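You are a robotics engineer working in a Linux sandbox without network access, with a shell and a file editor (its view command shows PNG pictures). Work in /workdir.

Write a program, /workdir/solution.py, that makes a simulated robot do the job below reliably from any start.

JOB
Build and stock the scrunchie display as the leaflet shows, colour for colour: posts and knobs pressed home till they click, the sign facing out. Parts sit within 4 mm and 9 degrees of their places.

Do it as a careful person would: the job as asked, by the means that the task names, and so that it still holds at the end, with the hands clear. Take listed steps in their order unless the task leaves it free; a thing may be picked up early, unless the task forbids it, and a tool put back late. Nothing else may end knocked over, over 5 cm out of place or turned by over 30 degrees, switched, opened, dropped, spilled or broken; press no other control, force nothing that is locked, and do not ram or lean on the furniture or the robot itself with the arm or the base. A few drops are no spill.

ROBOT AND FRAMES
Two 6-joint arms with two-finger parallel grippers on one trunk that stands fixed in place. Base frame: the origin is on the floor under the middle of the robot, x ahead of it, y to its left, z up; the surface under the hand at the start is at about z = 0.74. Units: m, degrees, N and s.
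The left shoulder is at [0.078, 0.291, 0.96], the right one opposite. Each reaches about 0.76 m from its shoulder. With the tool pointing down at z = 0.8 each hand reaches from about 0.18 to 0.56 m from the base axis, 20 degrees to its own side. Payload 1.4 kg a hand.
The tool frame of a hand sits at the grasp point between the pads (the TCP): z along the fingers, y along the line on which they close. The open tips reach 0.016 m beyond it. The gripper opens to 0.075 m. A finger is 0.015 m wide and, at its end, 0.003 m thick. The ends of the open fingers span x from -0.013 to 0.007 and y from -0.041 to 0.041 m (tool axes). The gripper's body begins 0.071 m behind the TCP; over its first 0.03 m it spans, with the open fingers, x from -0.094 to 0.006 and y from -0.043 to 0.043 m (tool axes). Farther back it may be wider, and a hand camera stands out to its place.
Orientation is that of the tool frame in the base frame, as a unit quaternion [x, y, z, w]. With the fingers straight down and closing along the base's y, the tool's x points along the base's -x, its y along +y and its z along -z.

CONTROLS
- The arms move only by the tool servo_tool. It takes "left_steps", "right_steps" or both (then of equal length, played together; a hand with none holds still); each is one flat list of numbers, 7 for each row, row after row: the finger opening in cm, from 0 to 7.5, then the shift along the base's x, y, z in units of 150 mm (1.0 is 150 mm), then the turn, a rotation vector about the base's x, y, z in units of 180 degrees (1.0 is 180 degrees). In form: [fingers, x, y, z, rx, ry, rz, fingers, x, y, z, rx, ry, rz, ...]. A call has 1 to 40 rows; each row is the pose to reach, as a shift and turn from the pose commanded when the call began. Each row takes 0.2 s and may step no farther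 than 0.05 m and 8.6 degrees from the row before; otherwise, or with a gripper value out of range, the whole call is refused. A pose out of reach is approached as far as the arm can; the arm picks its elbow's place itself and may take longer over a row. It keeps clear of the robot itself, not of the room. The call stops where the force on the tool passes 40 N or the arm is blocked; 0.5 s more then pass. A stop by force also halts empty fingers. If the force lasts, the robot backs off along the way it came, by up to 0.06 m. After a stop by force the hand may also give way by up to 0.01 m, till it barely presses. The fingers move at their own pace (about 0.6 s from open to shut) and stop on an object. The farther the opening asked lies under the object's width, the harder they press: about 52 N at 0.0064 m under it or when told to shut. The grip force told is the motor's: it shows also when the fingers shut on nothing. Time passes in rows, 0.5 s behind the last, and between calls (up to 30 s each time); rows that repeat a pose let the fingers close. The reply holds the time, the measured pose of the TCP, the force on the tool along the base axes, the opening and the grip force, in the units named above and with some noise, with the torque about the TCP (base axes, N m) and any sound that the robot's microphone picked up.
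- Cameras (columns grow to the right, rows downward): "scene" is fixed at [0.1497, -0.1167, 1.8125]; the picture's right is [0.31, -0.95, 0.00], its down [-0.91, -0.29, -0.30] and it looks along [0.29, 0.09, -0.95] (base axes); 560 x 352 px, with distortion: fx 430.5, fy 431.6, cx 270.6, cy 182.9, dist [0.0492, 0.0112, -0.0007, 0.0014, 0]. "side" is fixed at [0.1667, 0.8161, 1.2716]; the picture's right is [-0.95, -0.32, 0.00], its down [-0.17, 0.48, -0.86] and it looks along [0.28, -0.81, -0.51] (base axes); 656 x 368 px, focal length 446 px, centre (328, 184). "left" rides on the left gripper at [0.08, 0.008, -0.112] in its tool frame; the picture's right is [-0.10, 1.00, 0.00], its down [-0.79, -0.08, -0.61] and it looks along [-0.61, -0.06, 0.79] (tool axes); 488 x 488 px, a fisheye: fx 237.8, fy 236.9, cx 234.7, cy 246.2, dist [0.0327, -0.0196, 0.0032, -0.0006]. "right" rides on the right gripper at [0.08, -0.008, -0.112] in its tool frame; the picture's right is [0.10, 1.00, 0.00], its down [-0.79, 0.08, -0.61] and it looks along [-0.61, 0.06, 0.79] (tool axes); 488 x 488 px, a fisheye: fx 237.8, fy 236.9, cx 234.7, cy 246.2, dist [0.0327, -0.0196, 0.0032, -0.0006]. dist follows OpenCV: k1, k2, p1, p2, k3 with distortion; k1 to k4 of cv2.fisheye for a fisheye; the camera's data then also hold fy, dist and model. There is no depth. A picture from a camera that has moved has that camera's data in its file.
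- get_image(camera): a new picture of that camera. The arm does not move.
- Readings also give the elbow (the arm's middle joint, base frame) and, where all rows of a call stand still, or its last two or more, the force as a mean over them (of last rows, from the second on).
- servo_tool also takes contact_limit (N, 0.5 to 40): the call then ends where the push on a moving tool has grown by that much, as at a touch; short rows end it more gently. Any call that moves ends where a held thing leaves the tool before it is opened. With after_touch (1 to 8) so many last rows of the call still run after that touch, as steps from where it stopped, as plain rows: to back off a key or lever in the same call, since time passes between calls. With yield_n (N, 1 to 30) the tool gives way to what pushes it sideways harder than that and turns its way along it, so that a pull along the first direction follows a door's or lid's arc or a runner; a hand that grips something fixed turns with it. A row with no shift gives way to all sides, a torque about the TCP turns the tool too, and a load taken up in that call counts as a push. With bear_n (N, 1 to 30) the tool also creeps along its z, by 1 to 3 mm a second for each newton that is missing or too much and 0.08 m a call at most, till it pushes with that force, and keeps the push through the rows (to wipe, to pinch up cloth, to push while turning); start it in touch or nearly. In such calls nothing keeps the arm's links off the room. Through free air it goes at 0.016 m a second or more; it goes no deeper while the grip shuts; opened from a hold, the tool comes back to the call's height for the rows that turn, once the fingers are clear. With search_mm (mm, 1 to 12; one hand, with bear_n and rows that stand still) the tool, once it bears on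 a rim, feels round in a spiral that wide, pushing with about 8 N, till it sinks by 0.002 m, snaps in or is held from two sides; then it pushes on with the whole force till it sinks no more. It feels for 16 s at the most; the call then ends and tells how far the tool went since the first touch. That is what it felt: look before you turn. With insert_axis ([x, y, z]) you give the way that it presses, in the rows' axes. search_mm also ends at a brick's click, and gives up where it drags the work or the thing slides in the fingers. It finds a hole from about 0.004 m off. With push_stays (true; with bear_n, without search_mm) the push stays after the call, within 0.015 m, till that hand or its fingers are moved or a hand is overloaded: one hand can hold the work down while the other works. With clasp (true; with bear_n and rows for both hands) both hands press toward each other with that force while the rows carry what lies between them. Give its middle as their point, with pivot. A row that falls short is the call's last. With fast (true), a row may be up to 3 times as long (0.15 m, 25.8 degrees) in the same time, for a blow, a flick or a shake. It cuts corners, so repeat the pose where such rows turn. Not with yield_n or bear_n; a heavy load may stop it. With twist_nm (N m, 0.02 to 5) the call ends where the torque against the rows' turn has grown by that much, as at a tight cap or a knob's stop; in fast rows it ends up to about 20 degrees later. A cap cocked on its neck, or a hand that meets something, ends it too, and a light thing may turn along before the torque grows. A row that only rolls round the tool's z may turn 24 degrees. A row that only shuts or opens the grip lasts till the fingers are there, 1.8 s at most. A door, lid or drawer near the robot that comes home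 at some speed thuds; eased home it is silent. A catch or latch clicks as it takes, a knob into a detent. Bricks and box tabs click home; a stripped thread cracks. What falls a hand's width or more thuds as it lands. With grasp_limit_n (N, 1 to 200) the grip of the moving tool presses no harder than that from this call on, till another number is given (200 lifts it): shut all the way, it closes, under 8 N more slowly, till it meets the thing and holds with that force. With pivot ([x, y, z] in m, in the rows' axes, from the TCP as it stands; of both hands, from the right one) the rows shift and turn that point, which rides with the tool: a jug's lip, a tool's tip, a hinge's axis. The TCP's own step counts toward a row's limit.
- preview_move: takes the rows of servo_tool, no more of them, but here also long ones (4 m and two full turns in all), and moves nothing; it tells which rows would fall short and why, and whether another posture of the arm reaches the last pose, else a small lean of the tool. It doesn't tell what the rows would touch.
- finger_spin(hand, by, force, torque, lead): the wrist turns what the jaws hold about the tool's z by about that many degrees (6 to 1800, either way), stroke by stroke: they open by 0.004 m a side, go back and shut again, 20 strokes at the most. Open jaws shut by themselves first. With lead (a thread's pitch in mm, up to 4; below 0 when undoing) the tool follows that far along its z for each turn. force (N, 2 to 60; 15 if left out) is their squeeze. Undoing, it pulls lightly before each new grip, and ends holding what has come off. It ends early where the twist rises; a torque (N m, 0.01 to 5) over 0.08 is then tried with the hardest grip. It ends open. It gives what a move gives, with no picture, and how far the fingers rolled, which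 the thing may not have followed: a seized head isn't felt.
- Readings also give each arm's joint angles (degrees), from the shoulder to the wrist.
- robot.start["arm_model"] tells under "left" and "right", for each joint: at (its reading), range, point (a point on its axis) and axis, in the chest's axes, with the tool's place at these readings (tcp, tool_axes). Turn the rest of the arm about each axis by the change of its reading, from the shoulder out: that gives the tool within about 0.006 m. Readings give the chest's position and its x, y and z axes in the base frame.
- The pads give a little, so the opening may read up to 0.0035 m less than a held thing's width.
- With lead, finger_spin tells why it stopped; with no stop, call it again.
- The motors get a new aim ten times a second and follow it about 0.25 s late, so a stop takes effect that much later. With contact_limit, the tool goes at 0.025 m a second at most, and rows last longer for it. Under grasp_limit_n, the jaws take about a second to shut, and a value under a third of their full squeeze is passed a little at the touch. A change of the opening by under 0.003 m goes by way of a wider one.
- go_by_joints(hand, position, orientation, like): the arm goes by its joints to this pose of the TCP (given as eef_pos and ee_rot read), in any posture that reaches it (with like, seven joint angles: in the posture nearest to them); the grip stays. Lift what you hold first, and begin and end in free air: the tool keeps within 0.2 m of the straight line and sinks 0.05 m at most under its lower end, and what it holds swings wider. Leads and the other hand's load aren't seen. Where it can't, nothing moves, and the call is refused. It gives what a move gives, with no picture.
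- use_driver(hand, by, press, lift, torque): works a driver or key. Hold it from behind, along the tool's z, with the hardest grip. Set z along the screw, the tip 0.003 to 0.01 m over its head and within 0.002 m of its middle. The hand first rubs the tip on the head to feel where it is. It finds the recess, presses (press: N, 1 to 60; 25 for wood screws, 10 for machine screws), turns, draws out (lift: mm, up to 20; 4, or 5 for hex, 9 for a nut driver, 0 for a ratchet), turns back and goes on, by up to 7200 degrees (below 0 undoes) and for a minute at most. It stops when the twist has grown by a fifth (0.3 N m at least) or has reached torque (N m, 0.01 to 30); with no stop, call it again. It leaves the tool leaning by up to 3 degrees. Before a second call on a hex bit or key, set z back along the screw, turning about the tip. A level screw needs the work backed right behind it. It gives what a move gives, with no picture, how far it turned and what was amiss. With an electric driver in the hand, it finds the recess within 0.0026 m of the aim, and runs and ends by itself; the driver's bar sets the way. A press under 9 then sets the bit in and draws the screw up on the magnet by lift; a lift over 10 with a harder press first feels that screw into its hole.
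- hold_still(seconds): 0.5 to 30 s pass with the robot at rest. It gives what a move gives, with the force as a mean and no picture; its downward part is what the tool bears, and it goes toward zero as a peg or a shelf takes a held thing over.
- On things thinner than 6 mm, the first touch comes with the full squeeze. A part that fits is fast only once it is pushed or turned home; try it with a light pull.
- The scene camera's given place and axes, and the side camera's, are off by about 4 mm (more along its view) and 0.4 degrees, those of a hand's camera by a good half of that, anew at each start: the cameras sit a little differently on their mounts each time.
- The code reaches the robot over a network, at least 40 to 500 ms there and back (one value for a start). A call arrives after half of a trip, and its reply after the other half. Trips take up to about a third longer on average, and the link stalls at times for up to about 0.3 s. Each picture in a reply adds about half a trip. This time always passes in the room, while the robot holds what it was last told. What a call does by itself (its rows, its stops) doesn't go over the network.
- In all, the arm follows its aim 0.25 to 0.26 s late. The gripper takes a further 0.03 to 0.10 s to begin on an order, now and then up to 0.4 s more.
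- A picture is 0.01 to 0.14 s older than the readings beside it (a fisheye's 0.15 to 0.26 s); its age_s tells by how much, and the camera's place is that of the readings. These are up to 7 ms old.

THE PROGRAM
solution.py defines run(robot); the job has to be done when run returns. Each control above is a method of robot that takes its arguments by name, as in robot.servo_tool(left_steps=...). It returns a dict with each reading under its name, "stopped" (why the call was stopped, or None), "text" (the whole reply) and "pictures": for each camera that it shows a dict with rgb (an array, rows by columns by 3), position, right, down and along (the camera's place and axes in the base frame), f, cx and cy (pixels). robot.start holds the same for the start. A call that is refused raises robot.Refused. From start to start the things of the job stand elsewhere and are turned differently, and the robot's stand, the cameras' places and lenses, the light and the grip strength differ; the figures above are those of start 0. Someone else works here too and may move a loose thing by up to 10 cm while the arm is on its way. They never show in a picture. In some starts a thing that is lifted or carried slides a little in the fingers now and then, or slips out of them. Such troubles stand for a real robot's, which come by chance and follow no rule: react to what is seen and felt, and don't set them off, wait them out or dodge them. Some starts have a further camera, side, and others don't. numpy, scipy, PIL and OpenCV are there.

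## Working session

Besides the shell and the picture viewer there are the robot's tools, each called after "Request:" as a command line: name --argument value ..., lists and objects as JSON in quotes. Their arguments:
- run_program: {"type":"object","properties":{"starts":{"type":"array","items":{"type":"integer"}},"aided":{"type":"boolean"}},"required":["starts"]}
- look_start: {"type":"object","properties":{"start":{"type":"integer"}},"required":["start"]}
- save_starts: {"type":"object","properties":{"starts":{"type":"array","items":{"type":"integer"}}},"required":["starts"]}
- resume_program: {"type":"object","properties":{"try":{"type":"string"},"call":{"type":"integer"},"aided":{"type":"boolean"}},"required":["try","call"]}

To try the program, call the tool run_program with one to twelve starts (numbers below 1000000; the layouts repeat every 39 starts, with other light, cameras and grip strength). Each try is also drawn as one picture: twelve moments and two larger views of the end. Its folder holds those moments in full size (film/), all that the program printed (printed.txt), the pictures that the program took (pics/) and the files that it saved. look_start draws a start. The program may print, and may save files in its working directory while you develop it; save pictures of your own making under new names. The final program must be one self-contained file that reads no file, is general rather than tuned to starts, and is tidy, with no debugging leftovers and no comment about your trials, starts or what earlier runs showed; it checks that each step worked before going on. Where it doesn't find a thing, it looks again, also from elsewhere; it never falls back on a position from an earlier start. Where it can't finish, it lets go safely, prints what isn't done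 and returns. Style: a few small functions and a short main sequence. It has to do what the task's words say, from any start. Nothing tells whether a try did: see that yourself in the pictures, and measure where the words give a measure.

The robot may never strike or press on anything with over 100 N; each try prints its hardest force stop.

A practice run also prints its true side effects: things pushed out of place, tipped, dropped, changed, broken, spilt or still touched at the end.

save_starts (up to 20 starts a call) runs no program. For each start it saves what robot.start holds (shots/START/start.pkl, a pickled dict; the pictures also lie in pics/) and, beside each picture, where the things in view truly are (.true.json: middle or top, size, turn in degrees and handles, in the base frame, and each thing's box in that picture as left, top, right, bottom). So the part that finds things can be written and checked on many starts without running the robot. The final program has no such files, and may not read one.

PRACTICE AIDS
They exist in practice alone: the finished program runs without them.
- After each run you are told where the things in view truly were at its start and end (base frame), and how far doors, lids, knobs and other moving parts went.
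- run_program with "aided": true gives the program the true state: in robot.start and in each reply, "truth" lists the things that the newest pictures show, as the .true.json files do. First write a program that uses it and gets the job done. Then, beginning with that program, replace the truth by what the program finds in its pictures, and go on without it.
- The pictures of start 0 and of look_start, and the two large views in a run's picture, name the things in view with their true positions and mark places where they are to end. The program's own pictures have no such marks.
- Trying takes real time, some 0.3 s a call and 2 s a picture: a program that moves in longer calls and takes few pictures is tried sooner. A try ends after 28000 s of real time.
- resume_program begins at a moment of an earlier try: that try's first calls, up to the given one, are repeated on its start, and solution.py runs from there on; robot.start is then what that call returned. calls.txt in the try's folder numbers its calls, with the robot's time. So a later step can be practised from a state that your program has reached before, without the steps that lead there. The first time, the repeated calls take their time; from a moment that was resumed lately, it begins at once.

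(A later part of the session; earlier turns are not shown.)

```bash
cd /workdir; cat src/b_vision.py src/c_world.py
```

```text
# ---------------------------------------------------------------- outlines of the things

# How the logarithm of R, G and B changes from the inside of an edge to its outside.
ANY, BRIGHTER, WARMER = np.zeros(3), np.ones(3) / 3, np.array([3.0, -1.8, -1.2])
FINGER_FRONT = np.array([[0.0076, 0.0018, 0.0121], [0.0076, 0.0064, -0.0141], [0.0076, 0.0204, -0.0477]])
FINGER_BACK = np.array([[-0.0179, 0, 0], [-0.038, 0, -0.032]])
FINGER_ROOT = np.array([[0.007, 0.027, -0.062], [0.007, -0.002, -0.062], [-0.005, 0, 0.016]])


def edge(points, along, outward, cue, slack=0.0):
    """Rows of: point, direction along the edge, outward direction, colour cue, looseness of the model."""
    return np.hstack([np.broadcast_to(part, (len(points), np.size(part) if np.ndim(part) < 2 else 3))
                      for part in (points, along, outward, cue, slack)])


def line(a, b, outward, cue, step, slack=0.0):
    count = max(1, round(np.linalg.norm(b - a) / step))
    return edge(a + (np.arange(count)[:, None] + 0.5) / count * (b - a), unit(b - a), outward, cue, slack)


def spokes(count):
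    return turn(Z, np.arange(count) * 360 / count) @ X


def rectangle(centre, half, step, cue_for):
    """The four sides of a level rectangle; cue_for(a point of a side, its outward direction) gives the cue."""
    sides = [(centre + out * half, np.cross(Z, out) * half, out) for out in (X, -X, Y, -Y)]
    return [line(mid - arm, mid + arm, out, cue_for(mid, out), step) for mid, arm, out in sides]


def mat_outline(eye):
    rows = np.vstack(rectangle(0 * Z, MAT_HALF, 0.008, lambda mid, out: WARMER))
    rows[:, 2] = np.where(np.sum((eye - rows[:, :3]) * rows[:, 6:9], 1) > 0, -1, 1) * MAT_HALF[2]
    return [rows[(rows[:, 6] < 0.5) | (abs(rows[:, 1]) > 0.27)]]


def block_outline(half, eye):
    """The top of a wooden block: warmer than the mat behind it, brighter than its own sides."""
    return rectangle(half * Z, half, 0.005, lambda mid, out: -BRIGHTER if (eye - mid) @ out > 0 else -WARMER)


def plinth_outline(eye, open_holes, open_slot):
    top, ring = PLINTH_HALF * Z, spokes(12)
    rows = block_outline(PLINTH_HALF, eye)
    rows += [edge(top + [HOLE_X[name], HOLE_Y, 0] + HOLE_R * ring, np.cross(Z, ring), ring, BRIGHTER)
             for name in open_holes]
    return rows + rectangle(top + SLOT_Y * Y, SLOT_HALF, 0.004, lambda mid, out: BRIGHTER) * open_slot


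def rod_outline(low, high, radius, eye, step):
    across = unit(np.cross(Z, eye))
    return [line(low * Z + out * radius, high * Z + out * radius, out, ANY, step) for out in (across, -across)]


def rim_outline(height, radius, eye, end):
    """The half of a rod's upper (end 1) or lower (end -1) rim that shows against the background."""
    ring = spokes(16)
    ring = ring[ring @ unit(eye * [1, 1, 0]) * end * np.sign(eye[2] - height) < -0.3]
    return [edge(height * Z + radius * ring, np.cross(Z, ring), ring, ANY, 0.0003)]


def post_outline(length, eye, free_tenon):
    """A post's origin is the middle of the shoulder above its tenon."""
    top = length - TENON
    rows = rod_outline(0.002, top - PEG - 0.002, POST_R, eye, 0.003) + rod_outline(top - 0.004, top, PEG_R, eye, 0.002)
    rows += rim_outline(top - 0.0005, PEG_R, eye, 1) + rim_outline(0, POST_R, eye, -1)
    if free_tenon:
        rows += rod_outline(-TENON + 0.002, -0.006, TENON_R, eye, 0.002) + rim_outline(-TENON + 0.001, TENON_R, eye, -1)
    return rows


def ring_outline(eye):
    ring = spokes(48)
    core, along = ring * (RING_R - RING_TUBE), np.cross(Z, ring)
    out = unit(np.cross(along, eye - core))
    out *= np.sign(np.sum(out * ring, 1))[:, None]
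    return [edge(core + RING_TUBE * out, along, out, ANY, 0.0011)]


def knob_outline(eye):
    view = unit(eye)
    side = unit(np.cross(view, X + 0.01 * Y))
    out = spokes(40)[:, :2] @ [side, np.cross(view, side)]
    points = KNOB_R * (out + view * KNOB_R / np.linalg.norm(eye))
    return [edge(points, np.cross(view, out), out, ANY, 0.0002)[abs(points[:, 2]) < KNOB_HALF - 0.002]]


def sign_outline(eye, sunk):
    """The edges between a face that shows and one that does not; sunk is how much of the foot is hidden."""
    rows = []
    for a, b in ((X, Y), (X, Z), (Y, Z)):
        arm = np.cross(a, b) * SIGN_HALF
        for face, other in [(i * a, j * b) for i in (1, -1) for j in (1, -1)]:
            mid = (face + other) * SIGN_HALF
            if ((eye - mid) @ face > 0) != ((eye - mid) @ other > 0):
                rows.append(line(mid - arm, mid + arm, face + other, ANY, 0.003))
    return [part[part[:, 2] >= sunk - SIGN_HALF[2]] for part in rows]


def finger_outline(opening):
    rows = []
    for side in (1, -1):
        tip, knee, hip = (FINGER_FRONT + Y * opening / 2) * [1, side, 1]
        back = (FINGER_BACK + Y * opening / 2) * [1, side, 1]
        rows += [line(tip, knee, side * Y, BRIGHTER, 0.003), line(knee, hip, side * Y, BRIGHTER, 0.003),
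                 line(*back, -side * Y, BRIGHTER, 0.005), line(tip - side * 0.0015 * Y, tip, X + Z, BRIGHTER, 0.0005)]
    return rows


# ---------------------------------------------------------------- matching outlines with a picture

def find_edges(picture, hidden, pixels, normals, cues, reach):
    """Colour steps along the normal of each pixel: their distances from it, and how well each fits the cue (0 to 1)."""
    steps = np.arange(-reach - 3, reach + 4)
    rays = pixels[:, None] + steps[:, None] * normals[:, None]
    across, rgb = normals[:, None, ::-1] * [1, -1], picture["rgb"].astype(np.float32)
    colour = sum(sample(rgb, rays + k * across) for k in (-1, 0, 1)) / 3
    size = np.linalg.norm(gaussian_filter1d(colour, 0.8, axis=1, order=1), axis=2)
    slope = gaussian_filter1d(np.log(colour + 12), 1.0, axis=1, order=1)
    grey = slope.mean(2)
    fit = np.where(cues.any(1)[:, None], np.einsum("nsc,nc->ns", slope, cues),
                   np.hypot(0.6 * grey, 2.5 * np.linalg.norm(slope - grey[..., None], axis=2)))
    before, here, after = size[:, :-2], size[:, 1:-1], size[:, 2:]
    distance = steps[1:-1] + 0.5 * (before - after) / np.minimum(before - 2 * here + after, -1e-6)
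    clear = cv2.dilate(sample(hidden, rays, 1), np.ones((1, 5)))[:, 1:-1] == 0
    peak = (here > before) & (here >= after) & clear
    return np.where(peak, distance, 0), np.clip((fit[:, 1:-1] - 0.02) / 0.08, 0, 1) * peak, clear[:, reach + 2]


def settle(jacobian, covariance, distance, strength, floor, step, narrowing):
    """Pairs edge points with colour steps, from the prior's range down to the pixel.
    Returns the evidence (vector and information matrix) and how well each point is matched."""
    leeway = narrowing * np.sqrt(np.sum(jacobian @ covariance * jacobian, 1))
    for share in (1.2, 0.9, 0.7, 0.5, 0.35, 0.25, 0.17, 0.12, 0.08, 0.04, 0, 0):
        sigma = np.hypot(share * leeway, floor)
        near = strength * np.exp(-0.5 * ((distance - (jacobian @ step)[:, None]) / sigma[:, None]) ** 2)
        total = near.sum(1)
        support = total / (total + 0.15)
        target, weight = np.sum(near * distance, 1) / (total + 1e-9), support / (2.5 * sigma ** 2)
        evidence, information = jacobian.T @ (weight * target), jacobian.T @ (jacobian * weight[:, None])
        step = np.linalg.solve(np.eye(len(step)) + covariance @ information, covariance @ evidence)
    return evidence, information, support


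class Belief:
    """One Gaussian over named blocks of unknowns."""

    def __init__(self):
        self.index, self.mean, self.covariance = {}, np.zeros(0), np.zeros((0, 0))

    def __getitem__(self, name):
        return self.mean[self.index[name]]

    def restart(self, name, sd):
        if name not in self.index:
            self.index[name] = len(self.mean) + np.arange(len(sd))
            self.mean, self.covariance = np.pad(self.mean, (0, len(sd))), np.pad(self.covariance, (0, len(sd)))
        rows = self.index[name]
        self.mean[rows] = self.covariance[rows] = self.covariance[:, rows] = 0
        self.loosen(name, sd)

    def loosen(self, name, sd):
        """sd: a deviation for each unknown, or a matrix whose rows are independent ways to be off."""
        ways = np.diag(sd) if np.ndim(sd) == 1 else sd
        self.covariance[np.ix_(self.index[name], self.index[name])] += ways.T @ ways

    def forget(self, name):
        keep = np.setdiff1d(np.arange(len(self.mean)), self.index.pop(name))
        self.mean, self.covariance = self.mean[keep], self.covariance[np.ix_(keep, keep)]
        self.index = {key: np.searchsorted(keep, rows) for key, rows in self.index.items()}

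    def gain(self, rows, information):
        prior = self.covariance[np.ix_(rows, rows)]
        return self.covariance[:, rows] @ np.linalg.inv(np.eye(len(rows)) + information @ prior)


def spread(shift, lift=0.0, spin=0.0, tip=0.0):
    """Deviations of a pose: level shift and lift (m), spin about z and tip (degrees)."""
    return np.r_[shift, shift, lift, np.radians([tip, tip, spin])]


# ---------------------------------------------------------------- what the robot knows

class Thing:
    """A part or fixture. Its pose is counted from its parent: the arm or the thing that holds it, else the base."""

    def __init__(self, kind, label, half):
        self.kind, self.label, self.half = kind, label, half
        self.frame, self.parent = None, None
        self.sure = self.support = self.in_view = self.votes = 0.0

    @property
    def held(self):
        return isinstance(self.parent, Arm)

    @property
    def fitted(self):
        return isinstance(self.parent, Thing) and self.parent.kind == "plinth"

    def solid(self, frame):
        """The thing as a box or a cylinder: its pose, half sizes and whether it is round."""
        if self.kind == "post":
            half = POST_LENGTH[self.label] / 2
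            return frame @ pose((half - TENON) * Z), np.array([POST_R, POST_R, half]), True
        return frame, self.half, self.kind in ("ring", "knob")

    def corners(self, frame):
        frame, half, is_round = self.solid(frame)
        level = spokes(12) if is_round else np.array([X + Y, X - Y, Y - X, -X - Y])
        return place(frame, np.vstack([level + Z, level - Z]) * half)


class Arm:
    """An arm's readings, and where its tool and camera truly are, by the errors estimated so far."""

    def __init__(self, name, belief, start):
        self.name, self.side, self.belief = name, HANDS[name], belief
        self.joints, self.play, self.grip = None, np.zeros(6), WIDEST
        self.read(start)
        self.command, self.mount = self.read_tool, inverse(self.read_tool) @ camera_pose(start["pictures"][name])
        errors = {"zero": np.radians([1.2, 1.2, 1.5, 3, 2.5, 3]), "sag": np.radians([0, 1.5, 1.5, 4, 4, 4]),
                  "backlash": np.radians([0.15] * 6), "base": spread(0.012, 0.008, 0, 0.9), "wobble": np.zeros(6),
                  "tool": spread(0.0015, 0.002, 0.3, 0.3), "mount": spread(0.003, 0.003, 0.25, 0.25)}
        for key, sd in errors.items():
            belief.restart((name, key), sd)

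    def read(self, reply):
        self.opening = reply[self.name + "_width"]
        self.read_tool = pose(reply[self.name + "_eef_pos"], Rotation.from_quat(reply[self.name + "_ee_rot"]).as_matrix())
        joints = joints_for(self.side, self.read_tool)[0]
        self.play, self.joints = self.play if self.joints is None else self.play_at(joints), joints

    def play_at(self, joints):
        """On which side of its backlash each joint will rest (-1 to 1) at these readings."""
        change = joints - self.joints
        return np.clip(self.play + np.sign(change) * np.maximum(abs(change) - 0.1, 0) / 0.2, -1, 1)

    def error(self, key):
        return self.belief[self.name, key]

    def joint_terms(self, joints):
        """The factors by which each kind of error turns the joints away from their readings."""
        tool, points, axes = forward(self.side, joints)
        weight = -np.cross(axes, place(tool, [HAND_CENTRE]) - points)[..., 2]
        return {"zero": 1, "sag": weight, "backlash": self.play_at(joints)}

    def offsets(self, joints):
        return np.degrees(sum(self.error(key) * factor for key, factor in self.joint_terms(joints).items()))

    def frames(self):
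        """What stands before and after the ideal arm: its displaced mounting, and its displaced fingers."""
        base = pose(arm_base(self.side))
        return nudged(base, self.error("base")) @ inverse(base), nudged(pose(), self.error("tool"))

    def tools_at(self, joints):
        before, after = self.frames()
        return nudged(before @ forward(self.side, joints + self.offsets(joints))[0] @ after, self.error("wobble"))

    def joints_for(self, tools):
        """The readings at which the tool truly has these poses, and the degrees that the joints have to spare."""
        before, after = self.frames()
        true, spare = joints_for(self.side, inverse(before) @ nudged(tools, -self.error("wobble")) @ inverse(after))
        joints = true - self.offsets(true - self.offsets(true))
        return joints, np.minimum(spare + 1, spare_of(joints))

    def tool(self):
        return self.tools_at(self.joints)

    def camera(self):
        return self.tool() @ nudged(self.mount, self.error("mount"))

    def tool_terms(self):
        """How each block of unknowns shifts and turns the tool."""
        tool, points, axes = forward(self.side, self.joints + self.offsets(self.joints))
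        jacobian = np.hstack([np.cross(axes, tool[:3, 3] - points), axes]).T
        terms = {key: jacobian * factor for key, factor in self.joint_terms(self.joints).items()}
        terms.update(base=np.eye(6), tool=np.kron(np.eye(2), tool[:3, :3]), wobble=np.eye(6))
        terms["base"][:3, 3:] = np.cross(np.eye(3), tool[:3, 3] - arm_base(self.side)).T
        return {(self.name, key): block for key, block in terms.items()}


class World:
    """The poses of the things and the errors of the arms and cameras, estimated together from the pictures."""

    def __init__(self, robot):
        self.robot, self.things, self.belief = robot, [], Belief()
        self.arms = {name: Arm(name, self.belief, robot.start) for name in HANDS}
        self.belief.restart("scene", spread(0.005, 0.007, 0.5, 0.5))

    def call(self, control, **arguments):
        reply = getattr(self.robot, control)(**arguments)
        if "left_eef_pos" in reply:
            for arm in self.arms.values():
                arm.read(reply)
        return reply

    def add(self, kind, frame, sd, label=None, parent=None, half=None):
        thing = Thing(kind, label, HALF_SIZES.get(kind, half))
        self.things.append(thing)
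        self.belief.restart((thing, "swell"), [1.0])
        self.put(thing, frame, sd, parent)
        return thing

    def put(self, thing, frame, sd, parent=None):
        thing.frame, thing.parent = frame, parent
        self.belief.restart(thing, np.zeros(6))
        self.belief.loosen(thing, sd)

    def remove(self, thing):
        self.things.remove(thing)
        self.belief.forget(thing)
        self.belief.forget((thing, "swell"))

    def own_pose(self, thing):
        return nudged(thing.frame, self.belief[thing])

    def where(self, thing):
        """The pose in the base frame of a thing, or of an arm's tool."""
        if isinstance(thing, Thing):
            return self.where(thing.parent) @ self.own_pose(thing)
        return thing.tool() if thing else pose()

    def load(self, arm):
        return next((thing for thing in self.things if thing.parent is arm), None)

    def all(self, kind, label=None):
        return [thing for thing in self.things if thing.kind == kind and label in (None, thing.label)]

    def one(self, kind, label=None):
        return self.all(kind, label)[0]

    def outline(self, thing, eye):
        if thing.kind == "plinth":
            filled = [post.label for post in self.all("post") if post.fitted]
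            return plinth_outline(eye, [name for name in HOLE_X if name not in filled],
                                  not any(sign.fitted for sign in self.all("sign")))
        if thing.kind == "post":
            return post_outline(POST_LENGTH[thing.label], eye, thing.held)
        if thing.kind == "sign":
            return sign_outline(eye, 0 if thing.held else 0.012)
        if thing.kind == "rack":
            return block_outline(RACK_HALF, eye)
        return {"mat": mat_outline, "ring": ring_outline, "knob": knob_outline}[thing.kind](eye)

    def camera(self, name, picture):
        """Where the camera truly stood for this picture, which must be from the present moment."""
        return self.arms[name].camera() if name in HANDS else nudged(camera_pose(picture), self.belief[name])

    def hidden(self, name, picture, with_fingers=True):
        """The pixels outside the lens's circle or behind the robot."""
        mask = np.zeros(picture["rgb"].shape[:2], np.float32)
        if name in HANDS:
            rows, columns = np.indices(mask.shape)
            mask[np.hypot(columns - picture["cx"], rows - picture["cy"]) > 1.09 * picture["f"]] = 1
            arm = self.arms[name]
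            camera, half = inverse(arm.tool()) @ arm.camera(), arm.opening / 2
            finger = np.vstack([FINGER_FRONT, FINGER_BACK, FINGER_ROOT]) + half * Y
            shapes = [np.array([[x, y, z] for x, z in ((0.007, -0.062), (-0.01, -0.16), (-0.05, -0.07))
                                for y in (-half - 0.025, half + 0.025)])]
            for shape in shapes + [finger, finger * [1, -1, 1]] * with_fingers:
                cover(mask, project(picture, camera, shape))
        else:
            ball = 0.06 * np.vstack([spokes(8), Z, -Z])
            for arm in self.arms.values():
                links = np.vstack([forward(arm.side, arm.joints)[1][:5], place(arm.tool(), [-0.1 * Z - 0.03 * X, -0.03 * Z]),
                                   arm.camera()[:3, 3]])
                for link in zip(links, links[1:]):
                    cover(mask, project(picture, camera_pose(picture), np.vstack([end + ball for end in link])))
        return cv2.dilate(mask, np.ones((3, 3)))

    def masks(self, name, picture, things):
        """For each of these things, the pixels in which the robot or another thing may stand before it."""
        camera, robot = self.camera(name, picture), self.hidden(name, picture)
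        corners = {thing: thing.corners(self.where(thing)) for thing in self.things}
        depths = {thing: np.linalg.norm(points - camera[:3, 3], axis=1) for thing, points in corners.items()}
        shapes = {thing: project(picture, camera, points) for thing, points in corners.items()
                  if thing.kind in PARTS and np.min((points - camera[:3, 3]) @ camera[:3, 2]) > 0}
        masks = [robot.copy() if thing else self.hidden(name, picture, False) for thing in things]
        for thing, mask in zip(things, masks):
            for other, shape in shapes.items():
                if other is not thing and (depths[other].mean() < depths[thing].max() if thing else other.held):
                    cover(mask, shape)
        return masks

    def edge_terms(self, name, picture, thing):
        """For a thing's edge points (thing None: the fingers): pixels, normals, colour cues, looseness and,
        for each block of unknowns, how it moves the points along their normals."""
        camera, arm = self.camera(name, picture), self.arms.get(name)
        frame = self.where(thing or arm)
        rows = np.vstack(self.outline(thing, place(inverse(frame), camera[:3, 3])) if thing
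                         else finger_outline(arm.opening))
        points = place(frame, rows[:, :3])
        pixels = project(picture, camera, points)
        slopes = np.stack([project(picture, camera, points + 1e-5 * axis) - pixels for axis in (X, Y, Z)], 1) / 1e-5
        along, outward = (np.einsum("ni,nij->nj", rows[:, k:k + 3] @ frame[:3, :3].T, slopes) for k in (3, 6))
        normals = unit(along[:, ::-1] * [1, -1])
        normals *= np.sign(np.sum(normals * outward, 1))[:, None]
        pull = np.einsum("nij,nj->ni", slopes, normals)

        def about(origin, axes=pose()):
            return np.hstack([pull, np.cross(points - origin[:3, 3], pull)]) @ np.kron(np.eye(2), axes[:3, :3])

        terms = {(name, "mount"): -about(camera, arm.tool())} if arm else {name: -about(camera)}
        if thing:
            terms[thing, "swell"] = np.hypot(0.3, 0.0002 * np.linalg.norm(pull, axis=1))[:, None]
            terms[thing] = about(frame, self.where(thing.parent))
            if isinstance(thing.parent, Thing):
                terms[thing.parent] = about(self.where(thing.parent))
            if arm and not thing.held:
                terms.update({key: -about(arm.tool()) @ block for key, block in arm.tool_terms().items()})
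        return pixels, normals, rows[:, 9:12], np.hypot(0.7, rows[:, 12] * np.linalg.norm(pull, axis=1)), terms

    def match(self, name, picture, things):
        """Updates all the estimates from one picture of these things (None among them: the fingers)."""
        for thing in filter(None, things):
            self.belief.restart((thing, "swell"), [1.0])
        belief, start = self.belief, self.belief.mean.copy()
        for narrowing in (1.0, 0.06):
            found = []
            for thing, mask in zip(things, self.masks(name, picture, things)):
                pixels, normals, cues, floor, terms = self.edge_terms(name, picture, thing)
                jacobian = np.zeros((len(pixels), len(belief.mean)))
                for key, block in terms.items():
                    jacobian[:, belief.index[key]] = block
                distance, strength, clear = find_edges(picture, mask, pixels, normals, cues, 30)
                done = jacobian @ (belief.mean - start) - (terms[thing, "swell"] @ belief[thing, "swell"] if thing else 0)
                found.append((jacobian, distance + done[:, None], strength, floor, clear))
            jacobian, distance, strength, floor, clear = map(np.concatenate, zip(*found))
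            columns = np.flatnonzero(jacobian.any(0))
            evidence, information, support = settle(jacobian[:, columns], belief.covariance[np.ix_(columns, columns)],
                                                    distance, strength, floor, (belief.mean - start)[columns], narrowing)
            gain = belief.gain(columns, information)
            belief.mean = start + gain @ evidence
        belief.covariance = belief.covariance - gain @ information @ belief.covariance[columns]
        belief.covariance = (belief.covariance + belief.covariance.T) / 2
        cuts = np.cumsum([len(part[0]) for part in found])[:-1]
        for thing, share, shows in zip(things, np.split(support, cuts), np.split(clear, cuts)):
            if thing:
                thing.support, thing.in_view = share[shows].sum() / max(shows.sum(), 1), shows.mean()
                thing.votes = np.sum(share[shows] - 0.4)
```

```bash
cd /workdir; cat src/d1_plan.py src/d2_find.py
```

```text
# ---------------------------------------------------------------- room to move

def finger_balls():
    """Balls (x, y, z, radius) that fill one finger; y counts from its pad."""
    level, far, thick = np.array([[-0.062, -0.09, 0.027], [-0.048, -0.07, 0.02], [-0.03, -0.046, 0.013],
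                                  [-0.014, -0.03, 0.0064], [0, -0.018, 0.004], [0.016, -0.005, 0.003]]).T
    balls = [(-0.003, 0.0015, 0.0145, 0.0015)]
    for z in (0.0108, 0.005, -0.001, -0.008, -0.017, -0.028, -0.042, -0.06):
        r, back = np.interp(z, level, thick) / 2, np.interp(z, level, far)
        count = 1 + int(np.ceil((0.007 - back - 2 * r) / max(1.6 * r, 0.009)))
        balls += [(x, r, z, r) for x in np.linspace(0.007 - r, back + r, count)]
    return np.array(balls)


FINGER_BALLS = finger_balls()
BODY_BALLS = np.array([(x, y, -0.083, 0.013) for x in np.linspace(-0.083, -0.005, 6) for y in np.linspace(-0.032, 0.032, 5)]
                      + [(-0.044, 0, -0.125, 0.05), (-0.044, 0, -0.166, 0.05), (-0.09, 0, -0.166, 0.045),
                         (0.02, 0, -0.125, 0.02), (0.05, 0, -0.128, 0.02), (0.088, 0, -0.123, 0.024)])
LEAFLET_HALF = np.array([0.03, 0.215, 0.16])
LEAFLET_ON_MAT = pose([0.085, 0, 0.006], turn(Y, 30)) @ pose(LEAFLET_HALF * [1, 0, 1])
RACK_ON_MAT = pose([0.025, 0.039, 0.016], turn(Z, -90))
RACK_SEATS, SIGN_BY_RACK = (-0.06, 0, 0.06), pose([0.165, 0, 0.016])


def solids(world):
    """All that is in the way, each with the gap that the hand must keep from it."""
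    mat = world.where(world.one("mat"))
    found = [(pose([0, 0, TABLE_Z - 0.1]), [2, 2, 0.1], False, 0), (mat @ LEAFLET_ON_MAT, LEAFLET_HALF, False, 0.012)]
    return found + [(*thing.solid(world.where(thing)),
                     0 if thing.kind in ("mat", "plinth") or thing.fitted and thing.kind == "ring" else 0.003)
                    for thing in world.things if not thing.held]


def distance_to(points, frame, half, is_round):
    local = abs(place(inverse(frame), points))
    if is_round:
        local[..., 0], local[..., 1] = np.hypot(local[..., 0], local[..., 1]), 0
    return np.linalg.norm(np.maximum(local - half, 0), axis=-1)


def load_balls(world, thing):
    """Balls that stand for a held thing, in the tool's frame."""
    frame, half, is_round = thing.solid(world.own_pose(thing))
    r = half.min()
    grid = np.stack(np.meshgrid(*[np.linspace(r - h, h - r, int(np.ceil((h - r) / 0.006)) + 1) for h in half]), -1)
    grid = grid[np.hypot(grid[..., 0], grid[..., 1]) <= (half[0] - r + 1e-4 if is_round else 1)]
    return np.c_[place(frame, grid), np.full(len(grid), r)]


def gaps(world, arm, joints, opening, load=None):
    """For a stack of joint angles: by how much the arm keeps more than the needed gap from each solid."""
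    finger = FINGER_BALLS + [0, opening / 2, 0, 0]
    balls = np.vstack([finger, finger * [1, -1, 1, 1], BODY_BALLS] + ([load_balls(world, load)] if load else []))
    tools, links = arm.tools_at(joints), forward(arm.side, joints)[1]
    forearm = np.stack([links[:, 3] + share * (links[:, 2] - links[:, 3]) for share in (0, 0.2, 0.4, 0.6)], 1)
    points, radii = np.hstack([place(tools, balls[:, :3]), forearm]), np.r_[balls[:, 3], [0.045] * 4]
    return np.stack([(distance_to(points, *shape) - radii).min(1) - gap for *shape, gap in solids(world)], 1)


def stroke_cost(world, arm, tools, rise, opening):
    """How awkward it is to come straight down to each of these tool poses from rise above (inf: impossible)."""
    heights = np.linspace(0, rise, 2 + int(rise / 0.03))
    joints, spare = arm.joints_for(pose(heights[:, None, None] * Z) @ tools.reshape(-1, 4, 4))
    spare = spare.min(0)
    cost, able = np.full(len(spare), np.inf), spare > 3
    if able.any():
        room = np.min([gaps(world, arm, level[able], opening) for level in joints], 0)
        cost[able] = np.where(room.min(1) > 0, 3 * np.sum(np.maximum(1 - room / 0.015, 0) ** 2, 1), np.inf)
        cost[able] += 3 * np.maximum(1 - spare[able] / 15, 0) ** 2 + 0.3 * (joints[0, able, 5] / 90) ** 2
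    return cost.reshape(tools.shape[:-2])


# ---------------------------------------------------------------- choosing a grasp

PAD = np.array([-0.001, 0, 0.008])
SPINS = pose(rotation=turn(Z, np.arange(0, 360, 10)))
OPENING = {"ring": 0.073, "knob": 0.048, "post": 0.04, "sign": 0.03}
WIDTH = {"ring": 0.053, "knob": 0.026, "post": 0.0145, "sign": 0.0045}
SQUEEZE = {"ring": 8, "knob": 200, "post": 200, "sign": 10}
HOVER = 0.05


def grasps(thing):
    """Ways to hold a part: poses of the tool in the part's frame, and how awkward each is."""
    if thing.kind == "sign":
        ways = [(pose([x, 0, 0.013], tool_rotation(side, tilt)), abs(x) * 20 + ((tilt - 25) / 50) ** 2)
                for x, side, tilt in product((-0.028, -0.014, 0, 0.014, 0.028), (0, 180), range(-30, 61, 10))]
    elif thing.kind == "post":
        top = POST_LENGTH[thing.label] - TENON - PEG
        ways = [(pose((top - down) * Z, tool_rotation(0, tilt)), ((tilt - 35) / 30) ** 2 + 20 * abs(down - 0.022))
                for down, tilt in product((0.012, 0.022), (5, 20, 35, 45))]
    else:
        tilts, best = ((-15, 0, 15, 30, 42), 15) if thing.kind == "ring" else ((-50, -40, -15, 0, 15, 30, 42, 55, 65), 20)
        ways = [(pose(rotation=tool_rotation(0, tilt)), ((tilt - best) / 30) ** 2) for tilt in tilts]
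    return np.array([way @ pose(-PAD) for way, _ in ways]), np.array([cost for _, cost in ways])


def pick_turns(thing):
    """How the hand may be turned against a grasp when taking a part, and how awkward each turn is.
    The round parts allow any spin; the sign lets itself be tipped in its holder."""
    if thing.kind != "sign":
        return SPINS, np.zeros(len(SPINS))
    angles, top = np.array([0, 5, -5, 10, -10, 15, -15, 20, -20, 25, -25]), pose(SIGN_HALF * Z)
    return top @ pose(rotation=turn(X, angles)) @ inverse(top), (angles / 8) ** 2


def put_options(world, arm, thing, goal, rise, holds):
    """Tool poses (option, hold) from which a part gets to its goal, and their costs.
    A ring on a post may be let go a little above its seat, where the hand has no room to follow it."""
    turns = SPINS[:1] if thing.kind == "sign" else SPINS
    early = (0, 0.01, 0.02) if thing.kind == "ring" and rise > 0.04 else (0,)
    tools = [shifted(goal, height * Z) @ turns[:, None] @ holds for height in early]
    costs = [stroke_cost(world, arm, level, rise - height, WIDTH[thing.kind] + 0.01) + 250 * height
             for level, height in zip(tools, early)]
    return np.vstack(tools), np.vstack(costs)


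Move = namedtuple("Move", "cost thing arm turn hold goal")


def best_move(world, thing, start, goal, rise):
    """The cheapest way to take a part at start and to lower it by rise to its goal."""
    (holds, awkward), (turns, strain), moves = grasps(thing), pick_turns(thing), []
    for arm in world.arms.values():
        picks = start @ turns[:, None] @ holds
        taking = stroke_cost(world, arm, picks, HOVER, OPENING[thing.kind]) + strain[:, None]
        taking += 8 * abs(picks[..., 2, 1]) * (thing.kind != "sign")
        cost = taking.min(0) + awkward + 0.7 * parked(arm)
        able = np.isfinite(cost)
        if able.any():
            cost[able] += put_options(world, arm, thing, goal, rise, holds[able])[1].min(0)
        k = cost.argmin()
        moves.append(Move(cost[k], thing, arm, turns[taking[:, k].argmin()], holds[k], goal))
    return min(moves, key=lambda move: move.cost)


def free_spots(world, thing, near):
    """Poses on the mat where a loose part could be set down, the roomiest and nearest first."""
    mat = world.where(world.one("mat"))
    spots = place(mat, lattice(np.arange(-0.245, 0.04, 0.02), np.arange(-0.31, 0.32, 0.02), [0.006 + thing.half[2]])).reshape(-1, 3)
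    room = np.min([distance_to(spots, *shape) for *shape, _ in solids(world)[1:] if shape[1] is not MAT_HALF], 0) - thing.half[0]
    chosen = []
    for k in np.argsort(np.linalg.norm(spots - near, axis=1) - 4 * np.minimum(room, 0.045)):
        if room[k] > 0.015 and all(np.linalg.norm(spots[k] - other) > 0.07 for other in chosen):
            chosen.append(spots[k])
    return pose(np.reshape(chosen[:8], (-1, 3)))


def plan_move(world, parts, goal, rise):
    """The best move that takes one of these parts to the goal or, failing that, to a stop on the way there."""
    moves = [best_move(world, part, world.where(part), goal, rise) for part in parts]
    if min(move.cost for move in moves) > 16:
        for part in parts:
            for stop in free_spots(world, part, goal[:3, 3] * [0, 1, 1] + 0.35 * X) if part.kind in ("ring", "knob") else []:
                move = best_move(world, part, world.where(part), stop, 0.03)
                if np.isfinite(move.cost):
                    moves.append(move._replace(cost=move.cost + 4 + best_move(world, part, stop, goal, rise).cost))
    return min(moves, key=lambda move: move.cost)


def parking(arm):
    return pose([0.2, 0.5 * arm.side, 0.98], tool_rotation(45 * arm.side, 10))


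def parked(arm):
    return np.linalg.norm(arm.tool()[:3, 3] - parking(arm)[:3, 3]) < 0.06


# ---------------------------------------------------------------- finding things

# Colours as warmth, greenness and brightness (logarithms), counted from the mat's colour in the same picture.
TINT = np.array([[1, 0, -1], [-0.5, 1, -0.5], [1 / 3, 1 / 3, 1 / 3]], np.float32)
RING_TINTS = {"pink": (0.36, -0.24, -0.25), "gold": (1.05, 0.24, -0.48), "green": (0.32, 0.1, -0.75),
              "cream": (0.21, -0.01, -0.08), "teal": (-1.0, 0.4, -0.6), "red": (1.1, -0.7, -0.9)}
WALNUT, PALE_WOOD = (0.48, -0.075, -0.8), (0.44, 0.02, -0.1)
CELL = 0.002


def ramp(values, low, high):
    return np.float32(np.clip((values - low) / (high - low), 0, 1))


def unlike(tints, tint, shade=0.3):
    """Distance between colours; about 1 is the spread of one material under changing light."""
    tint = np.float32(tint)
    return np.linalg.norm((tints - tint) / (np.float32([0.1, 0.04, shade]) + 0.15 * abs(tint)), axis=-1)


def lattice(*axes):
    return np.stack(np.meshgrid(*axes, indexing="ij"), -1).squeeze()


class PlanView:
    """A picture redrawn as seen from above, for what lies at the given height."""

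    def __init__(self, world, name, picture, height, centre=(0.5, 0), half=(0.4, 0.72)):
        camera, mat = world.camera(name, picture), world.where(world.one("mat"))
        hidden, tints = world.hidden(name, picture), np.log(picture["rgb"].astype(np.float32) + 12) @ TINT.T
        page = lattice([-1], *[np.linspace(-1, 1, 6)] * 2).reshape(-1, 3) * LEAFLET_HALF
        cover(hidden, project(picture, camera, place(mat @ LEAFLET_ON_MAT, page)))
        pixels = project(picture, camera, place(mat, lattice(np.linspace(-1, 0.25, 60), np.linspace(-1, 1, 120), [1]) * MAT_HALF))
        seen = sample(tints, pixels)[sample(hidden, pixels, 1) == 0]
        seen = seen[seen[:, 0] <= np.median(seen[:, 0])]
        tints -= np.median(seen[seen[:, 2] >= np.median(seen[:, 2])], 0)

        self.points = lattice(*[np.arange(mid - reach, mid + reach, CELL) for mid, reach in zip(centre, half)], [height])
        pixels, local = project(picture, camera, self.points), place(inverse(mat), self.points)
        self.tints, self.shows = sample(tints, pixels), np.float32(sample(hidden, pixels, 1) == 0)
        self.on_mat = np.all(abs(local[..., :2]) < MAT_HALF[:2], -1)
        self.on_table = (local[..., 0] > -MAT_HALF[0] - 0.015) & (unit(camera[:3, 3] - self.points)[..., 2] > 0.6)
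        self.bare = ramp(np.where(self.on_mat, unlike(self.tints, (0, 0, -0.15), 0.5), unlike(self.tints, PALE_WOOD, 0.5)), 2, 1.2)

    def at(self, image, points):
        return sample(image, (points[None, :, 1::-1] - self.points[0, 0, 1::-1]) / CELL)[0]

    def likeness(self, tint):
        return ramp(unlike(self.tints, tint), 2.2, 1.2)

    def around(self, image, radius, count=16):
        """For every cell, the values on a circle round it."""
        return np.stack([cv2.warpAffine(image, np.float32([[1, 0, -y], [0, 1, -x]]), image.shape[1::-1])
                         for x, y, _ in spokes(count) * radius / CELL])

    def peaks(self, score, least, radius):
        """The scores and cells, best first, where the score peaks and a thing of this radius is in full view."""
        whole = cv2.erode(self.shows, np.ones((int(1.6 * radius / CELL) | 1,) * 2)) * self.on_table
        score = cv2.GaussianBlur(score, (0, 0), 1.0)
        top = (score > least) & (whole > 0) & (score >= cv2.dilate(score, np.ones((int(2 * radius / CELL) | 1,) * 2)))
        return sorted(((score[cell], cell) for cell in zip(*np.nonzero(top))), reverse=True)

    def best_pose(self, score, patches, yaws):
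        """Where, and how well, a pattern of weighted rectangles (centre, half sizes, weight) fits a score."""
        reach = max(np.linalg.norm(np.abs(centre) + half) for centre, half, _ in patches) // CELL + 1
        cells, fits = lattice(*[np.arange(-reach, reach + 1) * CELL] * 2), []
        for yaw in yaws:
            masks = [np.all(abs(cells @ turn(Z, yaw)[:2, :2] - centre) < half, -1) for centre, half, _ in patches]
            kernel = np.float32(sum(patch[2] * mask / mask.sum() for patch, mask in zip(patches, masks)))
            fit = cv2.filter2D((score - 0.5) * self.shows, -1, kernel, borderType=cv2.BORDER_CONSTANT)
            fits.append((fit.max(), pose(self.points.reshape(-1, 3)[fit.argmax()], turn(Z, yaw))))
        return max(fits, key=lambda entry: entry[0])


def block_pattern(half, rim):
    """A rectangle against the band round it; a perfect fit scores 1."""
    inner, outer = np.prod(half[:2]), np.prod(half[:2] + rim)
    return [((0, 0), half[:2], 1 + inner / (outer - inner)), ((0, 0), half[:2] + rim, -outer / (outer - inner))]


def find_mat(view):
    """The mat lies along the table's near edge: wood beside it, and none on it or beyond that edge."""
    near, side = MAT_HALF[:2]
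    patches = [(RACK_ON_MAT[:2, 3], RACK_HALF[1::-1], 0.6)]
    for way in (1, -1):
        patches += [((0.12 - near, way * (side + 0.015)), (0.13, 0.015), 0.5), ((0.12 - near, way * (side - 0.015)), (0.13, 0.015), -0.5),
                    ((0.02 - near, way * (side + 0.04)), (0.03, 0.04), 0.25), ((-0.04 - near, way * (side + 0.04)), (0.03, 0.04), -0.25),
                    (RACK_ON_MAT[:2, 3] + [0.028 * way, 0], (0.01, RACK_HALF[0]), -0.3)]
    wood = ramp(view.tints[..., 0], 0.18, 0.32) * ramp(view.tints[..., 2], -0.7, -0.4)
    return view.best_pose(wood, patches, np.arange(-6, 6.1, 1.5))


def find_plinth(view):
    """The plinth is the large block of dark wood; its slot and holes tell its front from its back."""
    fit, frame = view.best_pose(view.likeness(WALNUT), block_pattern(PLINTH_HALF, 0.015), np.arange(0, 180, 4))
    dark = np.array([[x, HOLE_Y, 0] for x in HOLE_X.values()] + [[x, SLOT_Y, 0] for x in np.linspace(-0.035, 0.035, 5)])
    depth = cv2.erode(view.tints[..., 2], np.ones((5, 5)))
    return fit, min((frame, frame @ pose(rotation=turn(Z, 180))), key=lambda way: view.at(depth, place(way, dark)).sum())


def find_rings(view):
    """Scrunchies: pleats all the way round, one colour, a hole, and bare ground about them."""
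    slopes = np.dstack([cv2.Sobel(view.tints[..., 2], -1, *order, scale=1 / 8) for order in ((0, 1), (1, 0))])
    pleats = abs(np.einsum("kijc,kc->kij", view.around(slopes, 0.0175, 36), np.float32(np.cross(Z, spokes(36))[:, :2])))
    pleats = np.sort(pleats.reshape(6, 6, *view.shows.shape).mean(1), 0)[:3].mean(0)
    weights = np.float32([1, 2.5, 0.5])
    soft = cv2.GaussianBlur(view.tints, (0, 0), 1.0) * weights
    tube = view.around(soft, 0.018)
    tint = tube.mean(0)
    mottle = np.linalg.norm((tube - tint)[..., :2], axis=-1).mean(0)
    rim = np.sort(np.linalg.norm(view.around(soft, 0.034) - tint, axis=-1), 0)[2:8].mean(0)
    score = np.sqrt(pleats) * (rim + 0.3 * np.linalg.norm(soft - tint, axis=-1)) / (mottle + 0.1)
    misfits = np.stack([unlike(tint / weights, known) for known in RING_TINTS.values()], -1)
    score *= ramp(view.around(view.bare, 0.038).mean(0), 0.3, 0.75) * ramp(misfits.min(-1), 3, 1.5)
    return [(sure, view.points[cell], "ring", list(RING_TINTS)[misfits[cell].argmin()])
            for sure, cell in view.peaks(score, 0.2, RING_R)]


def find_knobs(view):
    """Knobs: small round patches of dark wood that stand out from the ground on every side."""
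    soft = cv2.GaussianBlur(view.tints, (0, 0), 1.0)
    inside = view.around(soft, 0.007).mean(0)
    outside = view.around(soft, 0.02)
    rim = np.sort(outside[..., 2] - inside[..., 2] + abs(outside[..., 0] - inside[..., 0]), 0)[1:6].mean(0)
    score = ramp(rim, 0.1, 0.7) * view.around(view.likeness(WALNUT), 0.0095).mean(0)
    score *= ramp(view.around(view.bare, 0.022).mean(0), 0.3, 0.7)
    return [(sure, view.points[cell], "knob", None) for sure, cell in view.peaks(score, 0.3, KNOB_R)]


def find_clutter(view):
    """Poses and half sizes of the larger things that stand on the table beside the mat."""
    other = np.uint8((view.bare < 0.5) & (view.shows > 0) & view.on_table & ~view.on_mat)
    other = cv2.morphologyEx(cv2.morphologyEx(other, cv2.MORPH_CLOSE, np.ones((5, 5))), cv2.MORPH_OPEN, np.ones((29, 29)))
    boxes = [cv2.minAreaRect(shape) for shape in cv2.findContours(other, cv2.RETR_EXTERNAL, cv2.CHAIN_APPROX_SIMPLE)[0]]
    return [(pose(view.points[round(row), round(column)] * [1, 1, 0] + TABLE_Z * Z, turn(Z, -angle)),
             np.array([long * CELL / 2, wide * CELL / 2, 0.025])) for (column, row), (wide, long), angle in boxes]
```

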